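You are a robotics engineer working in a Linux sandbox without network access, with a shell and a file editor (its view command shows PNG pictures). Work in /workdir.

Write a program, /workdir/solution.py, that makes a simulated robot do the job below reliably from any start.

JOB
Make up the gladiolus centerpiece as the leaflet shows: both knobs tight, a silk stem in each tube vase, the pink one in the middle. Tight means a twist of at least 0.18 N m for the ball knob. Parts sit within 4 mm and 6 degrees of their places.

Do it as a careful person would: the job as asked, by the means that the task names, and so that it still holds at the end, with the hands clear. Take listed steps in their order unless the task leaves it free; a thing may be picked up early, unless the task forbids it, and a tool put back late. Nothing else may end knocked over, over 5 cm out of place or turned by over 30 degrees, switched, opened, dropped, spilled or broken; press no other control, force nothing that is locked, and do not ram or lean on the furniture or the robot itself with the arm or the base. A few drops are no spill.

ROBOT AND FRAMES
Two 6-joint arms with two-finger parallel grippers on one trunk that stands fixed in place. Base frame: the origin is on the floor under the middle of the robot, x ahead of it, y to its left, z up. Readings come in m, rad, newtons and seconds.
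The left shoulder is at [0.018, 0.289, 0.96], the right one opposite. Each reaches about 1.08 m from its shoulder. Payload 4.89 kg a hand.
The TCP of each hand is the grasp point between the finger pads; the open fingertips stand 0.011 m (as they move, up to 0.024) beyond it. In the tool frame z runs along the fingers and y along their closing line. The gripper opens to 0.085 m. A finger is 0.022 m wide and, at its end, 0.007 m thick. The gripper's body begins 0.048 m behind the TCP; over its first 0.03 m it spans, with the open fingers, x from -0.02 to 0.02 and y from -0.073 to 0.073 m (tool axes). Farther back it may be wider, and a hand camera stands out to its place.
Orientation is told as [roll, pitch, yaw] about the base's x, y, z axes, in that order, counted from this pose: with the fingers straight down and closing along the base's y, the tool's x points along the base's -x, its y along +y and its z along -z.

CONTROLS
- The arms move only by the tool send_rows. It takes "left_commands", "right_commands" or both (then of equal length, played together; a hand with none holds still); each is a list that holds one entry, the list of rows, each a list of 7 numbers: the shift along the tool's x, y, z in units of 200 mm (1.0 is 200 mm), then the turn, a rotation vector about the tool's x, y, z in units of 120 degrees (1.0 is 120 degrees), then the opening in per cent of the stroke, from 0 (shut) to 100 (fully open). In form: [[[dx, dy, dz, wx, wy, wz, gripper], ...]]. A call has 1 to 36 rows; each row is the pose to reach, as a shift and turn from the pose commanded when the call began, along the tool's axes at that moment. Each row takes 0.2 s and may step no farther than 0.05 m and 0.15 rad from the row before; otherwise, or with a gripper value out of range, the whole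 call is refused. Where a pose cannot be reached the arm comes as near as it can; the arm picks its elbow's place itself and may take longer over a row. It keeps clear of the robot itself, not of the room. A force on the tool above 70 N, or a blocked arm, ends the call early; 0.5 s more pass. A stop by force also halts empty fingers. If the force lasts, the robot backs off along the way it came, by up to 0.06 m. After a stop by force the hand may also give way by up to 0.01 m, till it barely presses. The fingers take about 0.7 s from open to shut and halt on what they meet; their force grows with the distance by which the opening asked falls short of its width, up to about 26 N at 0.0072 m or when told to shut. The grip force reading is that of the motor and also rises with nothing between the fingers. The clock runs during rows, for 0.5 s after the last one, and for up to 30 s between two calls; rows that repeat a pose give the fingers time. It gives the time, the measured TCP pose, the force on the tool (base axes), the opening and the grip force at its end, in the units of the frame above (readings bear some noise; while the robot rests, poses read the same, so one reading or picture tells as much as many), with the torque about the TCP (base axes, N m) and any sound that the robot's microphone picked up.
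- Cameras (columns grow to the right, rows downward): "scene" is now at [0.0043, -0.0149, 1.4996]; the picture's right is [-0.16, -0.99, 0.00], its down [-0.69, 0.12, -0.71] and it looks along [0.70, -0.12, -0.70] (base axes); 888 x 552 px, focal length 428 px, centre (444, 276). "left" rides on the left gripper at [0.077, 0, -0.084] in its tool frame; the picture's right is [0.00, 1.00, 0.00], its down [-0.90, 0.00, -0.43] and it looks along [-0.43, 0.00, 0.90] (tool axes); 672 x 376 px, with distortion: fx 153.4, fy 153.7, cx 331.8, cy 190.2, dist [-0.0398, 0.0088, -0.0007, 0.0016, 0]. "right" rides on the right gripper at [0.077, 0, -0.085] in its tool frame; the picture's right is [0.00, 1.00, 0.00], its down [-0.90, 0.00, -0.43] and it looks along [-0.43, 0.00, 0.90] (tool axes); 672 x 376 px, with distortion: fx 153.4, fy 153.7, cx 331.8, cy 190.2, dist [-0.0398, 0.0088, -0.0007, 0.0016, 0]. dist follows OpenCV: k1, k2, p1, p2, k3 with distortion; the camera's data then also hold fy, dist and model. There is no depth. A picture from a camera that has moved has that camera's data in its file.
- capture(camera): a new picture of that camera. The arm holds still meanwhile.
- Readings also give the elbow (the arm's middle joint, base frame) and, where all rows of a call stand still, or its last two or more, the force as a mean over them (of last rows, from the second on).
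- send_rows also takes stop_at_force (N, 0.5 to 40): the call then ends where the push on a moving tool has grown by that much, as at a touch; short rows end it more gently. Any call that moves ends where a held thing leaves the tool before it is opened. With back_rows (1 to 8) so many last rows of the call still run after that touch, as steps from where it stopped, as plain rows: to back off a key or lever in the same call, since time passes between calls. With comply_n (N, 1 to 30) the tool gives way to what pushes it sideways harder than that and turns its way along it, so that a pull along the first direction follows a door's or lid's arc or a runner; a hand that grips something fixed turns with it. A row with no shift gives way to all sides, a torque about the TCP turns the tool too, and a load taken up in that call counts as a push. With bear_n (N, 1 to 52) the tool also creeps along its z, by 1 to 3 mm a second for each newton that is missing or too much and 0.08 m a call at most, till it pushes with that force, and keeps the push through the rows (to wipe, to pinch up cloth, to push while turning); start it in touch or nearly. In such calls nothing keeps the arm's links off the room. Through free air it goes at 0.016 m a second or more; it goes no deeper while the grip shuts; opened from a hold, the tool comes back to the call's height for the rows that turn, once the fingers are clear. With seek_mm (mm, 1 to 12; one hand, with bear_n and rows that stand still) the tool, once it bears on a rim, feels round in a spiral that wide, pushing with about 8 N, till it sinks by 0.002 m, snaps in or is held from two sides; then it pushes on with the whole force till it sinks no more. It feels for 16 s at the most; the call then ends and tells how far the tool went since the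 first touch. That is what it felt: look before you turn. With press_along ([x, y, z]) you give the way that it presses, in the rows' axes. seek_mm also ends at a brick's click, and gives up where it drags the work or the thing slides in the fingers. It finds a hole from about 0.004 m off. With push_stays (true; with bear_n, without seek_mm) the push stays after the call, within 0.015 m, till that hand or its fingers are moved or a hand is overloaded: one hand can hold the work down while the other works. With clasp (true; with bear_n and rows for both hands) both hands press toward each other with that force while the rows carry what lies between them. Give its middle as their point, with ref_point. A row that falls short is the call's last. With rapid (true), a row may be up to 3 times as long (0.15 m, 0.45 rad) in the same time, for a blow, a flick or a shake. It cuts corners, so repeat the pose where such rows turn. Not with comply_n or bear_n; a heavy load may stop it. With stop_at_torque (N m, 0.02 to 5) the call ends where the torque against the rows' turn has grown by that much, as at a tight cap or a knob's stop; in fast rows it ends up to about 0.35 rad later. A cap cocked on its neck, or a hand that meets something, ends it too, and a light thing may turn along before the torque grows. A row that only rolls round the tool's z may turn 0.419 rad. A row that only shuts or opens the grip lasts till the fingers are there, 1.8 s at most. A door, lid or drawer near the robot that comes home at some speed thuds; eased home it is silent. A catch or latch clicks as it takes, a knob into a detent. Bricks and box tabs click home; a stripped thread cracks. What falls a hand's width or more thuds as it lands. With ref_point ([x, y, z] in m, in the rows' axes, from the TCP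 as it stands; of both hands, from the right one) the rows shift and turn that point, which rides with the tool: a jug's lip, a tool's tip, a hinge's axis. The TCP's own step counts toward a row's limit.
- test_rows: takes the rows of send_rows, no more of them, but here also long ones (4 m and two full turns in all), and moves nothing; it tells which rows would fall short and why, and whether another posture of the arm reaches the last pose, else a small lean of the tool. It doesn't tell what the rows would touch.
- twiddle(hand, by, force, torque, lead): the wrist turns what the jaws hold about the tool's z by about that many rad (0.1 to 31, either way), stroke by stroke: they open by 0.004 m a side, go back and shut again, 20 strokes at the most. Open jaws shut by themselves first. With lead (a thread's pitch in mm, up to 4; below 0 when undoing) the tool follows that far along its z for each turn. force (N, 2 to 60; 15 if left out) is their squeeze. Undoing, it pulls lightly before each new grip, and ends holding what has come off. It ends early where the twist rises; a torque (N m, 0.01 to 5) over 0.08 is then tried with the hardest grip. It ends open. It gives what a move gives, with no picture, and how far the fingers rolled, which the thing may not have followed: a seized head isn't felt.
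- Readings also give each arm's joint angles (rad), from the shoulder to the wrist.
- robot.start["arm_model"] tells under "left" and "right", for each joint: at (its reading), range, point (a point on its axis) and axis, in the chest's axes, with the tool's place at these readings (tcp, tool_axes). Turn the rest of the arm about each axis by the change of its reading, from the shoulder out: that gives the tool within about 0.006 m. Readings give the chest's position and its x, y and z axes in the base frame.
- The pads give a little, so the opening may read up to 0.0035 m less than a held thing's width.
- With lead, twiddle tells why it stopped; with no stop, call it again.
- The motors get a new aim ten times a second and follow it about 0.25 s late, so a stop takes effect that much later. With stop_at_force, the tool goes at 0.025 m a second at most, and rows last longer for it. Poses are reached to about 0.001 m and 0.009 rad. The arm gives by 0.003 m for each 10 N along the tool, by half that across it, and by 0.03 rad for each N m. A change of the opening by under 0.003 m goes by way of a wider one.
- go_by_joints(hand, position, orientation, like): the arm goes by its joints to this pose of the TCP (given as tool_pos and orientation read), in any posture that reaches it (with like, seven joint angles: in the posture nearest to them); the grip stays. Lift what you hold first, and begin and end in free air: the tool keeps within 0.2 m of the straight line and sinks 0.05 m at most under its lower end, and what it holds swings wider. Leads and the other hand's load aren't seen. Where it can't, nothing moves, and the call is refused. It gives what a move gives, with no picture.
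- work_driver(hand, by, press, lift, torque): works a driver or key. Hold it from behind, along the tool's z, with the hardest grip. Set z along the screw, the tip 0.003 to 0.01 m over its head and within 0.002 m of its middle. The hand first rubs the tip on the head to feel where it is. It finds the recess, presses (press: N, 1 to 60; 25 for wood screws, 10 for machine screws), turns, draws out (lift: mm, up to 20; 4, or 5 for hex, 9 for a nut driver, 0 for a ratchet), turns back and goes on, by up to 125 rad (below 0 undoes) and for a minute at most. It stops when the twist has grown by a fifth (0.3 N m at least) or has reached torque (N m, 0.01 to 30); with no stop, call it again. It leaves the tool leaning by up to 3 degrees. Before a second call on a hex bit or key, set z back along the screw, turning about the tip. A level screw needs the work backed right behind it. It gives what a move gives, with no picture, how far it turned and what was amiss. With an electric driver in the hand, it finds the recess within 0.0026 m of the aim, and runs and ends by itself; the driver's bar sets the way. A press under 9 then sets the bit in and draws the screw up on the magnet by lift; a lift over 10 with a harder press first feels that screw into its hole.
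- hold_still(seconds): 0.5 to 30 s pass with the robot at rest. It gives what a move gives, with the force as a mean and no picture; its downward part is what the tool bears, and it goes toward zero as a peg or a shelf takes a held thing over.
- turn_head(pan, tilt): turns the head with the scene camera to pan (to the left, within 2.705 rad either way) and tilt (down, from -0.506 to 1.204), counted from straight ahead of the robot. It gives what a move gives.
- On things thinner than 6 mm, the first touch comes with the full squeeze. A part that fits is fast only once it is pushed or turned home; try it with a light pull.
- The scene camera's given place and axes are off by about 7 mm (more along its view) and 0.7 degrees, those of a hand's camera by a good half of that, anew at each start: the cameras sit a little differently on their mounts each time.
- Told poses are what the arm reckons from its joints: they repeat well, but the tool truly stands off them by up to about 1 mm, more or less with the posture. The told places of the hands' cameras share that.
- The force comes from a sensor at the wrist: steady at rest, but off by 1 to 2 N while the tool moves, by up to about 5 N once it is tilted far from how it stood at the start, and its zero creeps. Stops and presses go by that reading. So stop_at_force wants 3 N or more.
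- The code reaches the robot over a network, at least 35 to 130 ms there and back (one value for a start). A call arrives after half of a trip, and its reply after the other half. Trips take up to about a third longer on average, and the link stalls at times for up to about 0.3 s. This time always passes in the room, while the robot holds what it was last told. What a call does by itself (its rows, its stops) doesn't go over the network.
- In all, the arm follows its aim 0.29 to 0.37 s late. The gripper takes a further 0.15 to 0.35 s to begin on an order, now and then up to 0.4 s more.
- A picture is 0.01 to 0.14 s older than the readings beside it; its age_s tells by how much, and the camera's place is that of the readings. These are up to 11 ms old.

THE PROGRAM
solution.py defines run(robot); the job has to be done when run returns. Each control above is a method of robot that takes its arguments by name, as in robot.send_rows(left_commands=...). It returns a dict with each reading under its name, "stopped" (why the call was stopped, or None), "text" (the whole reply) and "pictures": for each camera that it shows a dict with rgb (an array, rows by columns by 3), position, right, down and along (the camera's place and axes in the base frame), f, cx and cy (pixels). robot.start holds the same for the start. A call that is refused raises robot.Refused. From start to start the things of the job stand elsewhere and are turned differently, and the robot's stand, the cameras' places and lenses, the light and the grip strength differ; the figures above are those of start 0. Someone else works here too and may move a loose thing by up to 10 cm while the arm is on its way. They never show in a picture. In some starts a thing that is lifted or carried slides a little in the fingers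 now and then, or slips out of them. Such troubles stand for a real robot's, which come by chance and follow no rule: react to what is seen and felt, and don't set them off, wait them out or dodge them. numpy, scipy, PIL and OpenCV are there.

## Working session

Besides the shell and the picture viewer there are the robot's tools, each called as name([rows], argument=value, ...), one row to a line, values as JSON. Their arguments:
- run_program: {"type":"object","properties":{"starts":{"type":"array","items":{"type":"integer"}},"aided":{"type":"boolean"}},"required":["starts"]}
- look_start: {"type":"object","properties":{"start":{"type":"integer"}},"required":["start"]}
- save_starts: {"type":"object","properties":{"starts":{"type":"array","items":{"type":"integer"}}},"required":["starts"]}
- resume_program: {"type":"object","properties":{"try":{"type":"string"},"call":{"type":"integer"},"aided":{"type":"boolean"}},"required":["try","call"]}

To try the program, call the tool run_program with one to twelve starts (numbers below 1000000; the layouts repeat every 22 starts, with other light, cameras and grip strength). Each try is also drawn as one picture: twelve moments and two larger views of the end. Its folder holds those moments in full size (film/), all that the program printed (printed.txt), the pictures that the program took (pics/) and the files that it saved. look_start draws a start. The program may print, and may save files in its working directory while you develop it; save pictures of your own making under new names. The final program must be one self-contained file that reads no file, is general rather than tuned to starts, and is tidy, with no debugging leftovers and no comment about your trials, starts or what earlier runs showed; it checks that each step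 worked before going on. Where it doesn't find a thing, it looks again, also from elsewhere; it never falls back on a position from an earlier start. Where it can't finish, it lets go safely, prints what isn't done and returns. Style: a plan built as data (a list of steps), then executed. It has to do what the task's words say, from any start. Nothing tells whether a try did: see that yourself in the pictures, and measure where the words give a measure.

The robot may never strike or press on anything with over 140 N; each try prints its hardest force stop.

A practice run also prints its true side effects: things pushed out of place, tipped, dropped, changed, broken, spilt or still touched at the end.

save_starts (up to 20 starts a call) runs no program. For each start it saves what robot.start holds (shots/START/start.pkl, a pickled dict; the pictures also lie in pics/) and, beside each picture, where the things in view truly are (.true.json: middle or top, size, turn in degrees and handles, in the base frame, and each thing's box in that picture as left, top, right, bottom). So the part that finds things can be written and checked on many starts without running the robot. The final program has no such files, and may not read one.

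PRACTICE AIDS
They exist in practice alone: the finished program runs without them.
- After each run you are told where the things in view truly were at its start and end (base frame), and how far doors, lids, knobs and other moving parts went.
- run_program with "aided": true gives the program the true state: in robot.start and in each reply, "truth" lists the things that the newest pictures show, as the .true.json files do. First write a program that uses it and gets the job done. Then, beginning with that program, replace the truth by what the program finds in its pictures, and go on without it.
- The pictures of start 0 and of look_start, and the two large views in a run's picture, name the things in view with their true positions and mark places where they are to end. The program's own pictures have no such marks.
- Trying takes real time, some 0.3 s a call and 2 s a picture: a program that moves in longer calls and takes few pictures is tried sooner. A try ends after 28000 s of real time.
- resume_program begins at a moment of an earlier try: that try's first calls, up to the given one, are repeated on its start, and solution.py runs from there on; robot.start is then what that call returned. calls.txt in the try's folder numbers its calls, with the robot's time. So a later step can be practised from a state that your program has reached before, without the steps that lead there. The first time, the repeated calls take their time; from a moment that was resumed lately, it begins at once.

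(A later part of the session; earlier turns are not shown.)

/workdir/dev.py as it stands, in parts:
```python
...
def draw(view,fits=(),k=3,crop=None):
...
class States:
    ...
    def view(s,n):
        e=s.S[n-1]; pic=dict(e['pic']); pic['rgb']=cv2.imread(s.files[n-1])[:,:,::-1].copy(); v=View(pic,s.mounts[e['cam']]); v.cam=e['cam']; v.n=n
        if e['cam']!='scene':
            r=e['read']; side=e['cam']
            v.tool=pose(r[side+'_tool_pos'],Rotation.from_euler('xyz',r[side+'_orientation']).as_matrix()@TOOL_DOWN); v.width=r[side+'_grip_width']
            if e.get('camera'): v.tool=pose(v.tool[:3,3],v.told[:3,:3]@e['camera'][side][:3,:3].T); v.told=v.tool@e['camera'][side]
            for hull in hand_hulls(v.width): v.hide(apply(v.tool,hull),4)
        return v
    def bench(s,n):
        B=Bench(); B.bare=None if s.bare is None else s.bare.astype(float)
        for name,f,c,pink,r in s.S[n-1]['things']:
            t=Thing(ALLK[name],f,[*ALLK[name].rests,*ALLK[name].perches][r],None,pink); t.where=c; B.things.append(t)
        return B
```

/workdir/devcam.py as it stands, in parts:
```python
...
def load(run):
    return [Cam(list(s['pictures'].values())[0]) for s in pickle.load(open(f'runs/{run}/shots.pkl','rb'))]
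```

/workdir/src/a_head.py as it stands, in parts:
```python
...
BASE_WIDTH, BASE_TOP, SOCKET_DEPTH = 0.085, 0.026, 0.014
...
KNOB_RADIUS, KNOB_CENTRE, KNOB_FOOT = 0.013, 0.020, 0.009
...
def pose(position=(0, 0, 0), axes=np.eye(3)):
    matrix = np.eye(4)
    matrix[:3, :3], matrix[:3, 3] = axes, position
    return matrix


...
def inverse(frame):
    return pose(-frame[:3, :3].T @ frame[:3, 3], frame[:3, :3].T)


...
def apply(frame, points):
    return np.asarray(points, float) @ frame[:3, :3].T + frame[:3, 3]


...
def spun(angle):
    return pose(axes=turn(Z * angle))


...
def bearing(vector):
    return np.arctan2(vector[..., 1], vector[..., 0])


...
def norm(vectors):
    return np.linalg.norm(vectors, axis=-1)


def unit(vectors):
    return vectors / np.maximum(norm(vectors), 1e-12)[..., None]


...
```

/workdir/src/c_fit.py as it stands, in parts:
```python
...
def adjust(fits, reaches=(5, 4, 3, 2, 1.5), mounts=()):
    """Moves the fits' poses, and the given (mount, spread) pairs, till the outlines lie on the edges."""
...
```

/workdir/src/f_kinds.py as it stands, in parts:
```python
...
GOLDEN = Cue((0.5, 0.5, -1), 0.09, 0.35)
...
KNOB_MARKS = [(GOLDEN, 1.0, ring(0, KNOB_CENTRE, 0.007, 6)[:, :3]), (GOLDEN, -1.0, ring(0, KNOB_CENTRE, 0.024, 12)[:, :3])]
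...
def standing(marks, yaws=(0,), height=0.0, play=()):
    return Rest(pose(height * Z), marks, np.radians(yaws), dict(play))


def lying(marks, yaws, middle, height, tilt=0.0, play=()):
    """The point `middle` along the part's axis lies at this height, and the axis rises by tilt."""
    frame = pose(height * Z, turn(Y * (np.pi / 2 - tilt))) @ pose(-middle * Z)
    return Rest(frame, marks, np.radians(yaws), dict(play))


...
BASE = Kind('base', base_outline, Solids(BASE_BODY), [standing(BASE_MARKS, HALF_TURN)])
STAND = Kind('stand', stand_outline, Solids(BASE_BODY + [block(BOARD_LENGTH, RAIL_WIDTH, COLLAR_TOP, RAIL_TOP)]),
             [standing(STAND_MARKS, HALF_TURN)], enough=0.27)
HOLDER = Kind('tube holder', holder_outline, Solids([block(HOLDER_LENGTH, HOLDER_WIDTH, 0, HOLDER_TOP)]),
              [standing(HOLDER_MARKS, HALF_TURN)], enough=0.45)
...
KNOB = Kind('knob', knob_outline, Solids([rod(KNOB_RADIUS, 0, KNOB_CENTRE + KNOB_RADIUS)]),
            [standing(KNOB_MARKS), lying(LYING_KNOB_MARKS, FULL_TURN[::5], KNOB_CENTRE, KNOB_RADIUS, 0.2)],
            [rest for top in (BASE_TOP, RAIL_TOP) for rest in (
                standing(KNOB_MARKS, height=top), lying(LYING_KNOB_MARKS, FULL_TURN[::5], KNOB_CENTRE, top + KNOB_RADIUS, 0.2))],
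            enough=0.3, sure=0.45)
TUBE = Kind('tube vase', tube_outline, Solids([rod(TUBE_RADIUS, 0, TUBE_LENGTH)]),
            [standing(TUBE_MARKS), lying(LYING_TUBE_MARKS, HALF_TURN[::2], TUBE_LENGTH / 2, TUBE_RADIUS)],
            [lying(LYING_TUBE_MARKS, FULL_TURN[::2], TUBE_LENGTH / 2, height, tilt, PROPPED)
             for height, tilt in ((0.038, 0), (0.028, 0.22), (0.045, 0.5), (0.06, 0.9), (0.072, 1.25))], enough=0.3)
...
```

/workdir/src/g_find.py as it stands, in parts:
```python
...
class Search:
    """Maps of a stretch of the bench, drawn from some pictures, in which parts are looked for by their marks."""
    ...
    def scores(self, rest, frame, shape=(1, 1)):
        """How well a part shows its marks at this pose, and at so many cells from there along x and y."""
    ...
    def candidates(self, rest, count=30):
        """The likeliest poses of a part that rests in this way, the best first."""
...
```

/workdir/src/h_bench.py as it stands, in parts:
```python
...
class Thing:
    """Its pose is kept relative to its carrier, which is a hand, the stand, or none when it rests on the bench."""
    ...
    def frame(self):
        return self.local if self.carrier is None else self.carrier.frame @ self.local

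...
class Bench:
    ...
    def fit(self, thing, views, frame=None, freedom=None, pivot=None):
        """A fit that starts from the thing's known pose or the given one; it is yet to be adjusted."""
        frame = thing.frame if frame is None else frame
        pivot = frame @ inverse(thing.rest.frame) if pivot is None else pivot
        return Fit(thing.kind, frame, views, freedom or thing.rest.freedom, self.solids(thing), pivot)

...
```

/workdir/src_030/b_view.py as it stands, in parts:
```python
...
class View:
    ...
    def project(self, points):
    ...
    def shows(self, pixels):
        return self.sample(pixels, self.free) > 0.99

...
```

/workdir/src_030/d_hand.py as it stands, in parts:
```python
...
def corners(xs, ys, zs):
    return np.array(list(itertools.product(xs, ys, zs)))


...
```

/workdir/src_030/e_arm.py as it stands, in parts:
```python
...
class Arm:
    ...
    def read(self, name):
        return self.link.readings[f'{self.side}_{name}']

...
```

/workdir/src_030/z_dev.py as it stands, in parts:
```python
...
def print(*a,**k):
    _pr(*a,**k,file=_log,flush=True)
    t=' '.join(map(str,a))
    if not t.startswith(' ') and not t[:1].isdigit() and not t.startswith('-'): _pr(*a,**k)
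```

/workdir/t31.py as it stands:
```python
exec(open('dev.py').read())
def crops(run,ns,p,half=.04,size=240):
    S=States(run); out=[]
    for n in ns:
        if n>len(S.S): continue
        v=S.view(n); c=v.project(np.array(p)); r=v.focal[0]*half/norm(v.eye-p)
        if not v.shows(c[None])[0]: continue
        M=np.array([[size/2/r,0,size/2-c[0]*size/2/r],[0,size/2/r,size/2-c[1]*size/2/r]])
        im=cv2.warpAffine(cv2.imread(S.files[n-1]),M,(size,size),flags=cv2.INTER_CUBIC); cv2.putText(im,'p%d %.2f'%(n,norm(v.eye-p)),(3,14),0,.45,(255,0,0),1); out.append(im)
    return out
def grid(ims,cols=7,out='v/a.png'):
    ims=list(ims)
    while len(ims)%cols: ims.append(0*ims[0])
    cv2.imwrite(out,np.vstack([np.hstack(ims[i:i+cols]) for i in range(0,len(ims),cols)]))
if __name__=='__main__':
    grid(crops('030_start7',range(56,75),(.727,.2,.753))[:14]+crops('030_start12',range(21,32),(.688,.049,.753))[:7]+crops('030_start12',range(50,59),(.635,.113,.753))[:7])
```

```bash
cd /workdir && cat src/j_job.py src/z_dev.py
```

```text
# ---------------------------------------------------------------- the job

# Poses from which the left hand looks the bench over: x, y, z, yaw, pitch. The right hand mirrors them.
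VANTAGES = ((0.74, 0.44, 1.0, 0.0, 0.3), (0.8, 0.25, 0.96, 1.3, 0.0), (0.76, 0.08, 0.97, -0.3, 0.5), (0.78, 0.12, 0.96, -1.9, 0.0))
COUNTS = {RAIL: 1, HOLDER: 1, TUBE: 3, STEM: 3, KNOB: 2}
TUBE_SEAT = BASE_TOP - SOCKET_DEPTH
TIGHT = 0.225


class Job:
    def __init__(self, robot):
        self.link = Link(robot)
        self.arms = [Arm(self.link, side) for side in ('right', 'left')]
        self.head_mount = np.zeros(6)
        self.bench = Bench()
        self.planner = Planner(self.arms, self.bench)
        self.stand = None
        self.mounted = {}
        self.surveys = 0

    # ------------------------------------------------------------ getting about

    def drive(self, arm, goal, opening=None):
        arm.aim = arm.frame
        speed = dict(pace=0.04, swing=0.13) if arm.load is None else dict(pace=0.025, swing=0.09)
        if arm.move(*self.planner.route(arm, goal), opening=opening, **speed):
            raise Failed(f'the {arm.side} arm was stopped on its way')

    def park(self, *arms):
        for arm in arms:
            if displacement(arm.frame, arm.home) > 0.02:
                self.drive(arm, arm.home)

    def travel(self, arm, goal, opening=None):
        self.park(*(other for other in self.arms if other is not arm))
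        self.drive(arm, goal, opening)

    # ------------------------------------------------------------ looking

    def overview(self):
        self.park(*self.arms)
        self.link.call('turn_head', pan=-0.1, tilt=0.72)
        return self.link.view('scene', self.head_mount)

    def sweep(self, arm):
        """Pictures from the hand's vantage points, which are a little different at each survey."""
        views = []
        for x, y, z, yaw, pitch in VANTAGES:
            shift = 0.05 * heading(2.4 * self.surveys) * (self.surveys > 0)
            frame = within_reach(arm, pose(shift + (x, -arm.inward * y, z), tool_axes(-arm.inward * yaw, pitch)))
            if margins(arm, frame[None], arm.balls, self.bench.solids())[1] > 0.03:
                self.travel(arm, frame, 0.0)
                views.append(arm.look())
        return views

    def calibrate(self, views, scene):
        """Finds the three boards, and from them how each camera sits on its mount."""
        self.bench.things.clear()
        search = Search(views, *BETWEEN_ARMS)
        for kind in (BASE, RAIL, HOLDER):
            self.bench.discover(kind, 1, search, enough=0.15)
        fits = [self.bench.fit(board, views) for board in self.bench.things]
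        if fits:
            adjust(fits, (6, 5, 4, 3, 2, 1.5, 1.5), [(arm.mount, HAND_MOUNT) for arm in self.arms])
        self.bench.things = [Thing(fit.kind, fit.frame, fit.kind.rests[0]) for fit in fits if fit.agreement > 0.55]
        if not self.bench.loose(BASE):
            raise Failed('the base is not in sight')
        self.head_mount[:] = 0
        search, corner = Search([scene], *BETWEEN_ARMS), -20 * CELL * (X + Y)
        scores = sum(search.scores(board.rest, shifted(board.frame, corner), (41, 41)) for board in self.bench.things)
        offset = corner + CELL * np.r_[np.unravel_index(scores.argmax(), scores.shape), 0]
        self.head_mount[:3] = -offset @ scene.told[:3, :3]
        adjust([self.bench.fit(board, [scene], freedom={0: 0.0003, 1: 0.0003}) for board in self.bench.things],
               mounts=[(self.head_mount, HEAD_MOUNT)])
        self.bench.discover(LEAFLET, 2, Search([scene], *BACK_OF_BENCH))
        self.stand = self.bench.loose(BASE)[0]

    def survey(self):
        """Looks the whole bench over and finds all loose parts anew. Tells whether none is missing."""
        views = [view for arm in self.arms for view in self.sweep(arm)] + [self.overview()]
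        self.surveys += 1
        if self.stand is None:
            self.calibrate(views[:-1], views[-1])
        stale = self.bench.loose(*COUNTS)
        self.bench.things = [thing for thing in self.bench.things if thing not in stale]
        near, wide = Search(views, *BETWEEN_ARMS), Search(views, *WORK_AREA)
        if not self.bench.locate(self.stand, near):
            raise Failed('the base is not in sight')
        counts = {kind: count for kind, count in COUNTS.items() if kind is not RAIL or self.stand.kind is BASE}
        for kind, count in counts.items():
            self.bench.discover(kind, count, wide if kind is STEM else near)
        self.bench.map_bare_top(views[-1])
        return all(sum(thing.kind is kind for thing in self.bench.things) == count for kind, count in counts.items())

    def find_parts(self):
        if not self.survey():
            self.survey()

    def sight(self, arm):
        """A picture from the hand. It renews the load's pose in the fingers, and has the load masked out."""
        view, load = arm.look(), arm.load
        if load is not None:
            pads = backed(view.tool, 0.012 - fingertip(arm.width))
            fits = [adjust([self.bench.fit(load, [view], view.tool @ local, GRIP_PLAY, pads)], (9, 6, 4, 3, 2, 1.5))
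                    for local in (arm.as_gripped, load.local)]
            fit = fits[int(fits[1].agreement > fits[0].agreement + 0.1)]
            if fit.agreement > 0.35:
                load.local = inverse(view.tool) @ fit.frame
            load.cover(view, 2)
        return view

    def track(self, thing, views):
        """Renews the thing's pose from the pictures, or from farther off. Tells whether it is where it was."""
        before = thing.frame
        around = thing.middle - 0.14, thing.middle + 0.14
        if self.bench.confirm(thing, views) or self.bench.locate(thing, Search(views[-1:], *around)):
            return displacement(before, thing.frame) < 0.007
        if self.bench.locate(thing, Search([self.overview()], *around)):
            return False
        raise Failed(f'the {thing.kind.name} is no longer in sight')

    # ------------------------------------------------------------ picking up and setting down

    def approach(self, carry, landmark):
        """Goes to just short of the grasp, looking at the landmark twice on the way. Tells whether it has stayed put."""
        arm = carry.arm
        self.travel(arm, within_reach(arm, backed(carry.grasp, 0.11)), HANDLING[carry.thing.kind].opening)
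        views = [arm.look()]
        if not self.track(landmark, views):
            return False
        arm.settle(backed(carry.grasp, 0.04))
        return self.track(landmark, views + [arm.look()])

    def close_on(self, carry):
        """Goes in along the fingers and grips; checks that the fingers hold the width expected."""
        arm, handling = carry.arm, HANDLING[carry.thing.kind]
        blocked = arm.move(carry.grasp, pace=0.005, stop_at_force=5)
        if not blocked:
            arm.grip(0.0)
        if blocked or abs(arm.width - handling.width) > 0.004:
            self.let_go(arm, handling)
            raise Failed(f'the {arm.side} hand got no proper grip')

    def let_go(self, arm, handling):
        arm.load = None
        arm.grip(handling.opening)
        arm.move(within_reach(arm, backed(arm.aim, 0.06)), pace=0.015)

    def fetch(self, parts, place):
        """Lifts the handiest of the parts in a grip that can take it to the place. Returns the arm."""
        for _ in range(6):
            carry = cheapest(self.planner.carry(part, place) for part in parts)
            if not np.isfinite(carry.cost):
                raise Failed(f'no hand can get at the {carry.thing.kind.name}')
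            if self.approach(carry, carry.thing):
                self.close_on(carry)
                arm, part = carry.arm, carry.thing
                part.put(part.frame @ carry.spin, arm)
                arm.load, arm.as_gripped = part, part.local
                arm.move(shifted(arm.aim, LIFT * Z), pace=0.008)
                if carry.place is place:
                    return arm
                self.set_down(arm, carry.place)
        raise Failed(f'the {parts[0].kind.name} could not be picked up')

    def lower(self, arm, height, force):
        """Lowers the load's foot to this height or till it touches. Tells whether it touched."""
        return arm.move(shifted(arm.aim, (height - self.height(arm.load)) * Z), pace=0.004, rest=1, stop_at_force=force)

    def height(self, thing):
        return thing.frame[2, 3] - self.stand.frame[2, 3]

    def set_down(self, arm, place):
        part = arm.load
        frame = place.frame @ self.planner.aim_at(arm, place)[1]
        self.travel(arm, shifted(frame, place.rise * Z) @ inverse(part.local))
        self.sight(arm)
        arm.settle(shifted(frame, 0.015 * Z) @ inverse(part.local))
        ground = frame[2, 3] - TABLE
        if not self.lower(arm, ground - 0.006, 4) or abs(self.height(part) - ground) > 0.006:
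            arm.move(shifted(arm.aim, place.rise * Z), pace=0.01)
            raise Failed(f'the {part.kind.name} found no footing')
        part.put(place.frame)
        part.rest = part.kind.rests[0]
        self.let_go(arm, HANDLING[part.kind])

    def empty_hands(self):
        for arm in self.arms:
            if arm.load is not None:
                spots = self.planner.free_spots(arm.load)
                self.set_down(arm, min(spots, key=lambda spot: self.planner.aim_at(arm, spot)[0]))

    # ------------------------------------------------------------ fitting parts to the stand

    def offer(self, kind, seat, entry, pink=False, **limits):
        """Brings a part of this kind to `entry` above its seat on the stand. Returns the arm and the seat as spun."""
        def place():
            return Place(self.stand.frame @ seat, entry + 0.02, **limits)

        def over(height):
            return shifted(self.stand.frame @ seat @ spin, height * Z) @ inverse(arm.load.local)

        arm = next((arm for arm in self.arms if arm.load is not None), None)
        if arm is None:
            parts = [part for part in self.bench.loose(kind) if part.pink == pink]
            if not parts:
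                raise Failed(f'no such {kind.name} is in sight')
            arm = self.fetch(parts, place())
        view = self.sight(arm)
        for _ in range(4):
            cost, spin = self.planner.aim_at(arm, place())
            if not np.isfinite(cost):
                raise Failed(f'the {arm.side} hand cannot bring the {kind.name} to its seat')
            self.travel(arm, self.planner.lookout(arm, view, over(entry + 0.02), self.stand))
            view = self.sight(arm)
            if self.track(self.stand, [view]):
                self.travel(arm, over(entry + 0.02))
                views = [view, self.sight(arm)]
                if kind is STEM or self.track(self.stand, views):
                    arm.settle(over(entry))
                    return arm, seat @ spin
        raise Failed('the stand does not stay in place')

    def withdraw(self, arm, height, trouble):
        arm.move(shifted(arm.aim, (height - self.height(arm.load)) * Z), pace=0.008)
        raise Failed(trouble)

    def work_in(self, arm, height, pivot=None):
        """Lowers the load's foot to this height, wobbling it past edges. Tells whether it got there."""
        def sway(shift):
            if pivot is None:
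                return pose(shift)
            return pose(pivot) @ pose(axes=turn(np.cross(shift, Z) / 0.09)) @ pose(-pivot)

        for phase, radius in enumerate((0.002, 0.0013, 0.0028, 0.002, 0.0035)):
            self.lower(arm, height - 0.004, 6)
            if self.height(arm.load) < height + 0.003:
                return True
            top = shifted(arm.aim, 0.0015 * Z)
            rows = [sway(radius * heading(phase + 2.5 * (i // 2))) @ shifted(top, -0.00018 * i * Z) for i in range(32)]
            if arm.send([top] * 2 + rows + [shifted(top, -0.0065 * Z)] * 2, stop_at_force=8):
                arm.move(top)
                self.sight(arm)
        return False

    def leave(self, arm, part, key, seat):
        """Lets go of a part at its seat, and looks whether it stays there."""
        part.put(self.stand.frame @ seat, self.stand)
        self.let_go(arm, HANDLING[part.kind])
        if not self.is_in_place(part, [arm.look()]):
            self.bench.things.remove(part)
            raise Failed(f'the {part.kind.name} has not stayed in its seat')
        self.mounted[key] = part

    def is_in_place(self, part, views):
        fit = adjust([self.bench.fit(part, views, freedom=SEAT_PLAY[part.kind])], (7, 5, 4, 3, 2, 1.5))
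        return fit.agreement > 0.3 or fit.looked_for < 10

    # ------------------------------------------------------------ the steps

    def mount_rail(self):
        arm, _ = self.offer(RAIL, pose(COLLAR_TOP * Z), STUD_TOP - COLLAR_TOP + 0.004)
        if not self.work_in(arm, COLLAR_TOP) or self.height(arm.load) < COLLAR_TOP - 0.003:
            self.withdraw(arm, STUD_TOP + 0.025, 'the rail does not go onto the posts')
        self.bench.things.remove(arm.load)
        self.stand.kind = STAND
        self.let_go(arm, HANDLING[RAIL])
        if not self.bench.confirm(self.stand, [arm.look()]):
            self.stand.kind = BASE
            raise Failed('the rail has not stayed on the posts')

    def bring_within_reach(self):
        """Slides the stand, if need be, to where an upright hand reaches both posts."""
        for _ in range(5):
            carry = self.planner.slide(self.stand)
            if carry is None:
                break
            if self.approach(carry, self.stand):
                self.close_on(carry)
                arm, goal = carry.arm, flat(*carry.place.frame[:2, 3], yaw_of(carry.place.frame), self.stand.frame[2, 3])
                arm.move(goal @ inverse(self.stand.frame) @ arm.aim, pace=0.005, swing=0.04, stop_at_force=15)
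                self.stand.put(arm.frame @ inverse(carry.spin @ carry.grip))
                self.stand.put(flat(*self.stand.frame[:2, 3], yaw_of(self.stand.frame), goal[2, 3]))
                self.let_go(arm, HANDLING[STAND])
                self.track(self.stand, [arm.look()])
        else:
            raise Failed('the stand does not come within reach')
        if not self.mounted and self.stand.frame[:3, 0] @ (self.stand.middle - self.arms[0].root) > 0:
            self.stand.put(self.stand.frame @ spun(np.pi))

    def run_down(self, arm, torque):
        """Turns the knob under the fingers till it resists. Tells whether it did."""
        for _ in range(4):
            reply = self.link.call('twiddle', hand=arm.side, by=31, force=15, torque=torque, lead=1.0)
            arm.aim = arm.frame
            if reply['stopped']:
                return 'twist' in reply['stopped']
        return False

    def start_knob(self, post):
        self.bring_within_reach()
        arm, seat = self.offer(KNOB, pose((POSTS[post], 0, RAIL_TOP)), STUD_TOP - RAIL_TOP + 0.004, grips=1)
        over, highest = arm.aim, STUD_TOP
        for offset in [np.zeros(3), *(0.002 * heading(np.arange(6) * np.pi / 3)), np.zeros(3)]:
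            arm.move(shifted(over, offset))
            touched = self.lower(arm, RAIL_TOP + 0.002, 4)
            if touched and self.height(arm.load) < highest - 0.0013:
                break
            highest = max(highest, self.height(arm.load))
            arm.move(shifted(over, offset), pace=0.008)
        else:
            self.withdraw(arm, STUD_TOP + 0.025, 'the knob does not find the stud')
        knob, arm.load = arm.load, None
        self.run_down(arm, 0.08)
        self.leave(arm, knob, (KNOB, post), seat)

    def tighten_knob(self, post):
        """Presses the stand down by the knob, so that it stays put, and turns in small steps while reading the twist."""
        knob, handling = self.mounted[KNOB, post], HANDLING[KNOB]
        for _ in range(4):
            self.bring_within_reach()
            carry = self.planner.direct(knob, knob.frame, Place(knob.frame, grips=1))
            if self.approach(carry, self.stand):
                break
        else:
            raise Failed('the stand does not stay in place')
        arm = carry.arm
        unloaded = np.mean([self.twist(arm) for _ in range(4)])
        self.close_on(carry)
        arm.move(backed(arm.aim, -0.005), pace=0.001)
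        twists = [0.0] * 3
        while len(twists) < 25 and np.mean(twists[-3:]) < TIGHT:
            arm.move(arm.aim @ spun(0.04))
            twists.append(arm.read('wrist_torque')[2] - unloaded)
        arm.move(arm.frame)
        tight = np.mean(twists[-3:]) >= TIGHT or self.run_down(arm, TIGHT)
        self.let_go(arm, handling)
        if not tight:
            raise Failed('the knob does not get tight')

    def twist(self, arm):
        return self.link.call('hold_still', seconds=0.5)[f'{arm.side}_wrist_torque'][2]

    def seat_tube(self, hole):
        arm, seat = self.offer(TUBE, pose((HOLES[hole], 0, TUBE_SEAT)), RAIL_TOP - TUBE_SEAT + 0.004)
        tube, through = arm.load, COLLAR_TOP - 0.008
        if not self.work_in(arm, through):
            self.withdraw(arm, RAIL_TOP + 0.025, 'the tube vase does not go through the rail')
        self.bench.confirm(self.stand, [self.sight(arm)])
        centre = apply(self.stand.frame, (HOLES[hole], 0, RAIL_TOP - 0.006))
        gripped = TUBE_LENGTH - 0.012
        pinch = apply(tube.frame, gripped * Z)
        tube.put(along(pinch, unit(pinch - centre)) @ spun(yaw_of(tube.frame)) @ pose(-gripped * Z), arm)
        arm.settle(flat(*centre[:2], yaw_of(tube.frame), tube.frame[2, 3]) @ inverse(tube.local))
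        if not self.work_in(arm, TUBE_SEAT, centre):
            self.withdraw(arm, RAIL_TOP + 0.025, 'the tube vase does not go into its socket')
        self.leave(arm, tube, (TUBE, hole), seat)

    def plant_stem(self, hole, pink):
        floor, mouth = TUBE_SEAT + 0.008, TUBE_SEAT + TUBE_LENGTH
        release = floor + 0.017
        arm, seat = self.offer(STEM, pose((HOLES[hole], 0, release)), mouth - release + 0.012, pink, into=self.mounted[TUBE, hole])
        over, ahead = arm.aim, bearing(arm.aim[:3, 2])
        for offset in [np.zeros(3), *(0.006 * heading(ahead + np.pi * np.array([0, 1, 0.5, -0.5])))]:
            arm.move(shifted(over, offset))
            if not self.lower(arm, release, 4) or self.height(arm.load) < release + 0.015:
                break
            arm.move(shifted(over, offset), pace=0.008)
        else:
            self.withdraw(arm, mouth + 0.03, 'the stem does not go into its vase')
        if not self.is_in_place(self.mounted[TUBE, hole], [self.sight(arm)]):
            self.withdraw(arm, mouth + 0.03, 'the vase is no longer where the stem went')
        self.leave(arm, arm.load, (STEM, hole), shifted(seat, (floor - release) * Z))

    def inspect(self):
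        scene = self.overview()
        if not (self.bench.confirm(self.stand, [scene]) or self.bench.locate(self.stand, Search([scene], *BETWEEN_ARMS))):
            raise Failed('the stand is not in sight')
        for part in self.mounted.values():
            if not self.is_in_place(part, [scene]):
                raise Failed(f'a {part.kind.name} does not show in its seat')

    def recover(self, attempt):
        """Makes ready for another attempt: a part still in hand gets one more try, else all is looked at anew."""
        if attempt > 1 or all(arm.load is None for arm in self.arms):
            self.bench.things = [t for t in self.bench.things if not isinstance(t.carrier, Arm) or t.carrier.load is t]
            self.empty_hands()
            self.survey()

    def give_up(self):
        for action in (self.empty_hands, lambda: self.park(*self.arms)):
            try:
                action()
            except Failed as trouble:
                print(f'while clearing up: {trouble}')


SEAT_PLAY = {KNOB: {0: 0.002, 1: 0.002, 2: 0.002}, TUBE: {0: 0.002, 1: 0.002, 2: 0.002},
             STEM: {0: 0.005, 1: 0.005, 3: 0.05, 4: 0.05}}
FAR, MIDDLE, NEAR = 0, 1, -1
PLAN = [
    ('find the parts', Job.find_parts),
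    ('set the rail on the posts', Job.mount_rail),
    ('screw a knob onto the far post', Job.start_knob, FAR),
    ('tighten the far knob', Job.tighten_knob, FAR),
    ('screw a knob onto the near post', Job.start_knob, NEAR),
    ('tighten the near knob', Job.tighten_knob, NEAR),
    ('stand a tube vase in the far hole', Job.seat_tube, FAR),
    ('stand a tube vase in the middle hole', Job.seat_tube, MIDDLE),
    ('stand a tube vase in the near hole', Job.seat_tube, NEAR),
    ('put a white stem in the far vase', Job.plant_stem, FAR, False),
    ('put the pink stem in the middle vase', Job.plant_stem, MIDDLE, True),
    ('put a white stem in the near vase', Job.plant_stem, NEAR, False),
    ('clear the hands and look the centerpiece over', Job.inspect),
]
ATTEMPTS = 5


def carry_out(job, title, action, *arguments):
    """Does one step of the plan, with a few attempts. Tells whether it worked."""
    for attempt in range(ATTEMPTS):
        try:
            if attempt and action not in (Job.find_parts, Job.inspect):
                job.recover(attempt)
            action(job, *arguments)
            return True
        except Failed as trouble:
            print(f'{title}: {trouble}')
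    return False


def run(robot):
    job = Job(robot)
    for number, step in enumerate(PLAN):
        if not carry_out(job, *step):
            job.give_up()
            print('Not done: ' + '; '.join(title for title, *_ in PLAN[number:]))
            return
    print('The centerpiece is made up.')


# ================= development hooks
import pickle, time as _time
def _t(job=None): return '%6.1f'%_L[0].readings['time']
_L=[None]
def _p(f): return '(%.4f %.4f %.4f y%.1f)'%(*f[:3,3],np.degrees(yaw_of(f) if f[2,2]>.7 else bearing(f[:3,2])))
def _wrap(cls,name,after=None,before=None):
    old=getattr(cls,name)
    def new(self,*a,**k):
        if before: before(self,*a,**k)
        r=old(self,*a,**k)
        if after: after(self,r,*a,**k)
        return r
    setattr(cls,name,new)
_n=[0]; _pics=[0]; _S=[]; _J=[None]
def _call(s,r,control,**k):
    _L[0]=s; _n[0]+=1
    if control=='capture':
        _pics[0]+=1; j=_J[0]
        _S.append(dict(cam=k['camera'],call=_n[0],camera={a.side:a.camera for a in j.arms},pic={a:b for a,b in r['pictures'][k['camera']].items() if a!='rgb'},read={a:b for a,b in s.readings.items() if a not in('pictures','arm_model','text','truth')},
            mounts=[m.copy() for m in (j.arms[0].mount,j.arms[1].mount,j.head_mount)],things=[(t.kind.name,t.frame,getattr(t.carrier,'side',None) or (t.carrier and 'stand'),t.pink,t.kind.rests.index(t.rest) if t.rest in t.kind.rests else 0) for t in j.bench.things]))
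        pickle.dump(dict(S=_S,bare=j.bench.bare.astype(np.float16) if j.bench.bare is not None else None),open('states.pkl','wb'))
    for ln in r['text'].split('\n'):
        if 'sound' in ln.lower() or 'heard' in ln: print(_t(),'  SOUND',ln[:150])
    if control=='twiddle': print(_t(),'  twiddle',r.get('fingers rolled'),r['stopped'],r[k['hand']+'_tool_pos'])
    elif r['stopped'] and 'as much as was asked' not in r['stopped'] or 'out of reach' in r['text']: print(_t(),'  !! call',_n[0],r['stopped'] or r['text'][:300],r.get('left_tool_pos'),r.get('right_tool_pos'))
_wrap(Link,'call',_call)
_adj=adjust; _last=[]
def adjust(fits,*a,**k):
    r=_adj(fits,*a,**k); _last.append(r); del _last[:-3]
    if len(fits)>1: print('   joint',[(f.kind.name,round(float(f.agreement),2)) for f in fits])
    return r
def _b(s,thing,*a): _last.clear(); s._was=thing.frame
_wrap(Bench,'confirm',lambda s,r,t,v:print(_t(),'  confirm p%d'%_pics[0],t.kind.name,r,'a%.2f n%d'%(_last[0].agreement,_last[0].looked_for),'d%.1f'%(1000*displacement(s._was,t.frame)),_p(t.frame)),_b)
_wrap(Bench,'best_place',lambda s,r,t,S:print('   best',t.kind.name,'%.2f'%r[0],_p(r[1]) if r[1] is not None else None,'red %.2f'%redness(r[1],S.views) if t.kind is STEM and r[1] is not None else ''))
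def _s0(s,arm): s._held=arm.load.local if arm.load else None
def _s1(s,r,arm):
    if arm.load and len(_last)>1:
        d=inverse(arm.as_gripped)@arm.load.local
        print(_t(),'  in hand p%d'%_pics[0],'a%.2f/%.2f n%d'%(_last[-2].agreement,_last[-1].agreement,_last[-1].looked_for),np.round(d[:3,3]*1000,1),np.round(turn_vector(d)*1000))
_wrap(Job,'sight',_s1,_s0)
_wrap(Job,'is_in_place',lambda s,r,p,v:print(_t(),'  in place p%d'%_pics[0],p.kind.name,r,'a%.2f n%d'%(_last[-1].agreement,_last[-1].looked_for),np.round((inverse(p.frame)@_last[-1].frame)[:3,3]*1000,1)))
_wrap(Job,'approach',None,lambda s,c,l:print(_t(),' take',c.thing.kind.name,c.arm.side,'c%.1f p%.2f x%.3f r%.2f'%(c.cost,np.arctan2(c.grip[0,2],-c.grip[2,2]),c.grip[0,3],c.grip[2,1]),_p(c.thing.frame),'->',_p(c.place.frame)))
_wrap(Arm,'grip',lambda arm,r,o:o==0 and print(_t(),'  gripped w%.4f'%arm.width,arm.read('grip_force'),arm.force,'call',_n[0]))
_wrap(Job,'lower',lambda s,r,arm,h,f:print(_t(),'  lower to %.3f:'%h,r,'%.4f'%s.height(arm.load),arm.force))
_wrap(Job,'calibrate',lambda s,r,*a:print('   mounts',*[np.round(m*1000,1) for m in (s.arms[0].mount,s.arms[1].mount,s.head_mount)]))
_co=carry_out
def carry_out(job,title,*a):
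    _L[0]=job.link; _J[0]=job; print(_t(),'STEP',title,'call',_n[0],'cpu %.0f'%_time.process_time())
    return _co(job,title,*a)
_mv=Arm.move
def _move(s,*w,**k):
    tw=len(w)==1 and abs(displacement(s.aim,w[0])-.13*.04)<1e-6
    r=_mv(s,*w,**k)
    if tw: print('%.2f/%.0f'%(s.read('wrist_torque')[2],s.force[2]),end=' ')
    return r
Arm.move=_move

import builtins as _bi
_log=open('log.txt','w')
_pr=_bi.print
def print(*a,**k):
    _pr(*a,**k,file=_log,flush=True)
    t=' '.join(map(str,a))
    if not t.startswith(' ') and not t[:1].isdigit() and not t.startswith('-'): _pr(*a,**k)
```

```bash
cd /workdir && cat dev.py t36.py t37.py; cat v/o1.txt | tail -40; cat sub.py x_drop.py
```

```text
import glob,pickle,json
for f in sorted(glob.glob('/workdir/src/[a-y]_*.py')): exec(compile(open(f).read(),f,'exec'))
def toolpose(pic):
    v=View(pic,np.zeros(6)); return v
def draw(view,fits=(),k=3,crop=None):
    im=cv2.resize(np.clip(view.rgb*(0.6+0.4*view.free[...,None]),0,255).astype(np.uint8)[:,:,::-1],None,fx=k,fy=k,interpolation=cv2.INTER_CUBIC)
    for f in fits:
        for m in f.matches:
            if m.view is view:
                e=m.misses(f.frame)
                for p,q,d in zip(m.pixels,view.project(apply(f.frame,m.points)),e):
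                    cv2.circle(im,tuple(np.round((q+.5)*k-.5).astype(int)),1,(255,0,0),-1)
                    cv2.circle(im,tuple(np.round((p+.5)*k-.5).astype(int)),1,(0,255,0) if abs(d)<.8 else (0,0,255),-1)
    if crop is not None: im=im[crop[1]*k:crop[3]*k,crop[0]*k:crop[2]*k]
    return im
def loadpic(path,mount=None,width=None,side='right'):
    d=json.load(open(path.replace('.png','.json'))); d['rgb']=cv2.imread(path)[:,:,::-1].copy()
    v=View(d,np.zeros(6) if mount is None else mount)
    if width is not None:
        cam=pose((0.077,0,-0.085),np.array([[0,1,0],[-.9026,0,-.4305],[-.4305,0,.9026]]).T)
        v.tool=v.told@inverse(cam)
        for hull in hand_hulls(width): v.hide(apply(v.tool,hull),4)
    return v
MOUNT1=np.array([0.00007,0.00136,0.0006,-0.00375,-0.0037,0.0051])
def survey(s):
    d=pickle.load(open(glob.glob(f'/workdir/runs/02[45]_start{s}/survey.pkl')[0],'rb'))
    V=[]; T=[]
    for e in d['D']:
        v=View(e['pic'],np.zeros(6)); V.append(v)
        if e['cam']!='scene':
            cam=pose((0.077,0,-0.085),np.array([[0,1,0],[-.9026,0,-.4305],[-.4305,0,.9026]]).T)
            v.tool=v.told@inverse(cam)
            for hull in hand_hulls(e['width']): v.hide(apply(v.tool,hull),4)
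        for t in (e['truth']['things'] if isinstance(e['truth'],dict) else e['truth']):
            if 'size' in t and not any(o['name']==t['name'] and o['centre']==t['centre'] for o in T): T.append(t)
    return V,T,d['start']
def picpath(run,n):
    fs=sorted(glob.glob(glob.glob(f'/workdir/runs/{run}*')[0]+'/pics/*.png'))[3:]
    return fs[n-1]
def sheet(run,ns,out='/workdir/v/sheet.png',k=1,cols=2):
    ims=[]
    for n in ns:
        im=cv2.imread(picpath(run,n)); im=cv2.resize(im,(int(672*k),int(376*k)),interpolation=cv2.INTER_CUBIC)
        cv2.putText(im,'p%d'%n,(5,20),0,.6,(0,255,255),2); ims.append(im)
    while len(ims)%cols: ims.append(0*ims[0])
    cv2.imwrite(out,np.vstack([np.hstack(ims[i:i+cols]) for i in range(0,len(ims),cols)]))
ALLK={k.name:k for k in list(globals().values()) if isinstance(k,Kind)}
class States:
    def __init__(s,run):
        s.run=run; s.dir=glob.glob(f'/workdir/runs/{run}*')[0]; d=pickle.load(open(s.dir+'/states.pkl','rb')); s.S=d['S']; s.bare=d['bare']
        s.files=sorted(glob.glob(s.dir+'/pics/*.png'))[3:]
        s.mounts=dict(zip(('right','left','scene'),[m.copy() for m in s.S[-1]['mounts']]))
    def view(s,n):
        e=s.S[n-1]; pic=dict(e['pic']); pic['rgb']=cv2.imread(s.files[n-1])[:,:,::-1].copy(); v=View(pic,s.mounts[e['cam']]); v.cam=e['cam']; v.n=n
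        if e['cam']!='scene':
            r=e['read']; side=e['cam']
            v.tool=pose(r[side+'_tool_pos'],Rotation.from_euler('xyz',r[side+'_orientation']).as_matrix()@TOOL_DOWN); v.width=r[side+'_grip_width']
            if e.get('camera'): v.tool=pose(v.tool[:3,3],v.told[:3,:3]@e['camera'][side][:3,:3].T); v.told=v.tool@e['camera'][side]
            for hull in hand_hulls(v.width): v.hide(apply(v.tool,hull),4)
        return v
    def bench(s,n):
        B=Bench(); B.bare=None if s.bare is None else s.bare.astype(float)
        for name,f,c,pink,r in s.S[n-1]['things']:
            t=Thing(ALLK[name],f,[*ALLK[name].rests,*ALLK[name].perches][r],None,pink); t.where=c; B.things.append(t)
        return B
exec(open('t31.py').read().split("if __name__")[0])
import sys,time
NAME={BASE:'vase stand base',STAND:'vase stand base',RAIL:'top rail',HOLDER:'tube holder',KNOB:'ball knob',TUBE:'tube vase',STEM:'silk gladiolus',LEAFLET:'leaflet'}
CEN={BASE:.064,STAND:.064,RAIL:.006,HOLDER:.013,KNOB:.0165,TUBE:.0725,STEM:.179}
def redo(run,ns,T=None):
    S=States(run); V=[S.view(n) for n in ns]; B=S.bench(ns[0]); B.things=[t for t in B.things if t.kind in(BASE,STAND,LEAFLET) or t.where=='stand']
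    for t in B.things: t.rest=t.kind.rests[0]
    st=B.loose(BASE,STAND)[0]; near,wide=Search(V,*BETWEEN_ARMS),Search(V,*WORK_AREA); out=[]; t0=time.time()
    l,f,r=B.best_place(st,near,st.kind.rests); out.append('%s %.2f'%(st.kind.name,l))
    if l>st.kind.enough: st.put(f)
    for kind,c in COUNTS.items():
        if kind is RAIL and st.kind is STAND: continue
        out.append('|'+kind.name[:4])
        for k in range(c-sum(t.kind is kind for t in B.things)):
            t=Thing(kind,pose(),kind.rests[0]); R=[*kind.rests,*kind.perches]
            l,t.local,t.rest=B.best_place(t,wide if kind is STEM else near,R)
            if t.local is None: out.append('none'); break
            m=apply(t.local,CEN[kind]*Z); e=min([norm(m-x['centre']) for x in T if x['name']==NAME[kind]]+[.999]) if T else 0
            out.append('%.2f'%l+('r%d'%R.index(t.rest) if R.index(t.rest)!=(kind is STEM) else '')+('(e%.0f)'%(e*1000) if e>.004 else '')
              +('[b%.0f]'%np.degrees(bearing(t.local[:3,2])) if kind in(TUBE,KNOB) and t.local[2,2]<.9 else '')+('P' if kind is STEM and is_pink(t.local,V) else ''))
            if l<kind.enough: break
            B.things.append(t)
    print(run[4:],' '.join(out),'%.0fs'%(time.time()-t0),flush=True); return S,V,B
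if __name__=='__main__':
  for s in sys.argv[1:]:
    n0,n1,T=pickle.load(open('runs/031_start%s/drop.pkl'%s,'rb')); S,V,B=redo('031_start'+s,range(n0+1,n1+1),T)
    pickle.dump((S.bare,[(t.kind.name,t.local,[*t.kind.rests,*t.kind.perches].index(t.rest),t.pink) for t in B.things]),open('v/drop%s.pkl'%s,'wb'))
exec(open('t31.py').read().split("if __name__")[0])
CASES=[('031_start17',None,(.617,.384)),('031_start18',None,(.736,.066)),('031_start19',None,(.653,.224)),('031_start15',None,(.784,-.248)),('030_start7',range(57,66),(.727,.2)),('030_start12',range(21,30),(.688,.049)),('030_start12',range(50,59),(.635,.113)),('031_start21',None,(.755,-.049)),('031_start13',None,(.638,-.088)),('031_start17',None,(.716,.272))]
ims=[]
for run,ns,p in CASES:
    S=States(run)
    if ns is None: n0,n1,T=pickle.load(open(S.dir+'/drop.pkl','rb')); ns=range(n0+1,n1+1)
    V=[S.view(n) for n in ns]; B=S.bench(ns[0]); B.things=[t for t in B.things if t.kind in(BASE,STAND,HOLDER,TUBE) and t.where is None]
    Q=Search(V,np.subtract(p,.02),np.add(p,.02)); out=''; best=None
    for r in [*KNOB.rests,*KNOB.perches[:2]]:
        t=Thing(KNOB,pose(),r); f=adjust([B.fit(t,V,Q.candidates(r)[0])]); sc=Q.scores(r,f.frame).item()
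        out+=' | a%.2f s%.2f n%d b%.0f'%(f.agreement,sc,f.looked_for,np.degrees(bearing(f.frame[:3,2])))
        if best is None or f.agreement*sc>best[0]: best=f.agreement*sc,f
    print(run,out)
    f=best[1]; c=apply(f.frame,.02*Z)
    for v in sorted(V,key=lambda v:-v.focal[0]*unit(v.eye-c)[2]/norm(v.eye-c)*v.shows(v.project(c)[None])[0])[:4]:
        q=np.clip(v.project(c).astype(int),17,[v.rgb.shape[1]-17,v.rgb.shape[0]-17]); ims.append(draw(v,[f],6,(q[0]-17,q[1]-17,q[0]+17,q[1]+17)))
grid(ims,8)
start13 base 0.64 |rail 0.08(e62) |tube 0.84(e999) |tube 0.84 0.77 0.73 |stem 0.79 0.83r0 0.86r3P |knob 0.60 0.59 35s
start14 stand 0.42 |tube 0.81(e999) |tube 0.72 0.69 0.66 |stem 0.70P 0.81r0(e4) 0.68 |knob 0.52 0.54 21s
start15 base 0.67 |rail 0.61 |tube 0.74(e999) |tube 0.64r6 0.52 0.53r6 |stem 0.61r0(e5)P 0.69r2(e5) 0.56 |knob 0.50 0.43r3[b-110] 94s
start16 stand 0.58 |tube 0.82(e999) |tube 0.76 0.73 0.95r1[b-137] |stem 0.80r0 0.79r0(e4)P 0.62r2 |knob 0.58 0.57 27s
def sub(f,a,b,n=1):
    f='/workdir/src/'+f; s=open(f).read(); assert s.count(a)>=1,(f,a); assert n==0 or s.count(a)==n,(f,a,s.count(a)); open(f,'w').write(s.replace(a,b))
def between(f,a,b,new):
    f='/workdir/src/'+f; s=open(f).read(); i=s.index(a); j=s.index(b,i) if b else len(s); open(f,'w').write(s[:i]+new+s[j:])

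def run(robot):
    job = Job(robot); _L[0]=job.link; _J[0]=job
    rng=np.random.default_rng(int(abs(robot.start['left_tool_pos'][0])*1e4))
    job.find_parts()
    drop_rail=rng.random()<.4
    if not drop_rail: job.mount_rail()
    seats={RAIL:(pose(COLLAR_TOP*Z),.024),KNOB:(pose((POSTS[0],0,RAIL_TOP)),.012),TUBE:(pose((0,0,TUBE_SEAT)),.112),STEM:(pose((0,0,.037)),.132)}
    for kind in [STEM,TUBE,KNOB]+[RAIL]*drop_rail:
        try:
            seat,entry=seats[kind]; place=Place(job.stand.frame@seat,entry+.02)
            arm=job.fetch(job.bench.loose(kind),place); view=job.sight(arm)
            cost,spin=job.planner.aim_at(arm,place)
            goal=job.planner.lookout(arm,view,shifted(place.frame@spin,place.rise*Z)@inverse(arm.load.local),job.stand)
            fr=trace([arm.aim]+job.planner.route(arm,goal),.025,.09); k=max(1,int(len(fr)*rng.uniform(.1,.9)))
            arm.send(fr[:k]); t=arm.load; print('drop',kind.name,k,len(fr),np.round(t.middle,3)); arm.load=None; job.bench.things.remove(t)
            arm.send([arm.aim]*4,.06); arm.move(within_reach(arm,shifted(arm.aim,.06*Z)))
        except Failed as e:
            print('failed',e)
            for a in job.arms: a.load=None
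    n0=_pics[0]; views=[v for arm in job.arms for v in job.sweep(arm)]+[job.overview()]
    T=job.link.readings['truth']; T=T['things'] if isinstance(T,dict) else T
    pickle.dump((n0,_pics[0],T),open('drop.pkl','wb'))
    for t in T:
        if t['name']=='tube vase' and t['centre'][2]<.79 and t['centre'][2]>.7:
            arm=job.arms[t['centre'][1]>0]
            for h,yaw in ((.2,0),(.16,1.2)):
                try: job.travel(arm,within_reach(arm,pose(np.add(t['centre'],(-.04,0,h)),tool_axes(yaw))),.044); arm.look()
                except Failed as e: print('failed',e)
    job.park(*job.arms)
```

```bash
cd /workdir && cat t31.py | head -30; cat > t38.py <<'E'
exec(open('t31.py').read().split("if __name__")[0])
import time
CASES=[('031_start17',None,(.617,.384)),('031_start18',None,(.736,.066)),('031_start19',None,(.653,.224)),('031_start15',None,(.784,-.248)),('030_start7',range(57,66),(.727,.2)),('030_start12',range(21,30),(.688,.049)),('030_start12',range(50,59),(.635,.113)),('031_start21',None,(.755,-.049)),('031_start13',None,(.638,-.088)),('031_start17',None,(.716,.272))]
ims=[]
for run,ns,p in CASES:
    S=States(run)
    if ns is None: n0,n1,T=pickle.load(open(S.dir+'/drop.pkl','rb')); ns=range(n0+1,n1+1)
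    V=[S.view(n) for n in ns]; B=S.bench(ns[0]); B.things=[t for t in B.things if t.kind in(BASE,STAND,HOLDER,TUBE) and t.where is None]
    Q=Search(V,np.subtract(p,.02),np.add(p,.02)); out=''; res=[]; t0=time.time()
    for top in (0,BASE_TOP):
        r=standing(KNOB_MARKS,height=top); t=Thing(KNOB,pose(),r); f=adjust([B.fit(t,V,Q.candidates(r)[0])]); res.append((f.agreement,Q.scores(r,f.frame).item(),'up%d'%(top>0),f))
        r=lying([(GOLDEN,1,corners((0,),(-.005,.005),(.009,.017,.025))),(GOLDEN,-1,corners((0,),(-.024,.024),(0,.017,.034)))],[0,90],.017,top+KNOB_RADIUS-.0006,.2); t=Thing(KNOB,pose(),r)
        c=Q.candidates(r)[0]@inverse(r.frame)
        for k in range(8):
            f=adjust([B.fit(t,V,c@spun(k*np.pi/4)@r.frame,{0:.02,1:.02,2:.0003,5:.5})]); res.append((f.agreement,Q.scores(r,f.frame).item(),'b%.0f/%d'%(np.degrees(bearing(f.frame[:3,2])),top>0),f))
    res.sort(key=lambda r:-r[0])
    print(run,' '.join('%.2f,%.2f:%s'%r[:3] for r in res[:6]),'%.1fs'%(time.time()-t0))
    f=res[0][3]; c=apply(f.frame,.02*Z)
    for v in sorted(V,key=lambda v:-v.focal[0]*unit(v.eye-c)[2]/norm(v.eye-c)*v.shows(v.project(c)[None])[0])[:4]:
        q=np.clip(v.project(c).astype(int),17,[v.rgb.shape[1]-17,v.rgb.shape[0]-17]); ims.append(draw(v,[f],6,(q[0]-17,q[1]-17,q[0]+17,q[1]+17)))
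grid(ims,8)
E
python3 t38.py
```

```text
exec(open('dev.py').read())
def crops(run,ns,p,half=.04,size=240):
    S=States(run); out=[]
    for n in ns:
        if n>len(S.S): continue
        v=S.view(n); c=v.project(np.array(p)); r=v.focal[0]*half/norm(v.eye-p)
        if not v.shows(c[None])[0]: continue
        M=np.array([[size/2/r,0,size/2-c[0]*size/2/r],[0,size/2/r,size/2-c[1]*size/2/r]])
        im=cv2.warpAffine(cv2.imread(S.files[n-1]),M,(size,size),flags=cv2.INTER_CUBIC); cv2.putText(im,'p%d %.2f'%(n,norm(v.eye-p)),(3,14),0,.45,(255,0,0),1); out.append(im)
    return out
def grid(ims,cols=7,out='v/a.png'):
    ims=list(ims)
    while len(ims)%cols: ims.append(0*ims[0])
    cv2.imwrite(out,np.vstack([np.hstack(ims[i:i+cols]) for i in range(0,len(ims),cols)]))
if __name__=='__main__':
    grid(crops('030_start7',range(56,75),(.727,.2,.753))[:14]+crops('030_start12',range(21,32),(.688,.049,.753))[:7]+crops('030_start12',range(50,59),(.635,.113,.753))[:7])
031_start17 0.61,0.76:b-33/0 0.59,0.84:b-75/0 0.57,0.58:b57/0 0.53,0.69:b3/0 0.48,0.70:b79/0 0.48,0.72:b176/0 1.5s
031_start18 0.81,0.75:b146/0 0.64,0.83:b92/0 0.61,0.71:b172/0 0.61,0.71:b8/0 0.59,0.71:b37/0 0.54,0.81:b-41/0 1.4s
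031_start19 0.84,0.78:b-90/0 0.63,0.70:b-37/0 0.62,0.74:b-4/0 0.56,0.70:b42/0 0.51,0.73:b86/0 0.47,0.54:b170/0 1.6s
031_start15 0.60,0.77:b89/1 0.59,0.35:up0 0.57,0.69:b119/1 0.57,0.65:b49/1 0.56,0.72:up1 0.55,0.63:b-139/1 1.6s
030_start7 0.79,0.74:b-141/0 0.63,0.63:b-178/0 0.60,0.73:b-109/0 0.54,0.63:b-52/0 0.51,0.77:b7/0 0.51,0.62:b142/0 1.6s
030_start12 0.58,0.87:b6/0 0.55,0.61:b-115/0 0.54,0.65:b153/0 0.54,0.66:b29/0 0.52,0.74:b-51/0 0.51,0.74:b-83/0 1.6s
030_start12 0.68,0.73:b-62/0 0.59,0.82:b-95/0 0.51,0.71:b-15/0 0.50,0.58:b35/0 0.45,0.65:b-128/0 0.42,0.77:b99/0 1.6s
031_start21 0.87,0.69:up0 0.51,0.74:b120/0 0.51,0.71:b101/0 0.50,0.62:b172/0 0.46,0.64:b54/0 0.46,0.64:b-95/0 1.6s
031_start13 0.84,0.74:up0 0.50,0.79:b100/0 0.48,0.80:b131/0 0.44,0.79:b-172/0 0.40,0.77:b-31/0 0.38,0.76:b-15/0 1.6s
031_start17 0.76,0.73:up0 0.50,0.73:b99/0 0.45,0.69:b129/0 0.43,0.68:b-171/0 0.40,0.72:b-96/0 0.39,0.73:b-131/0 1.5s
```

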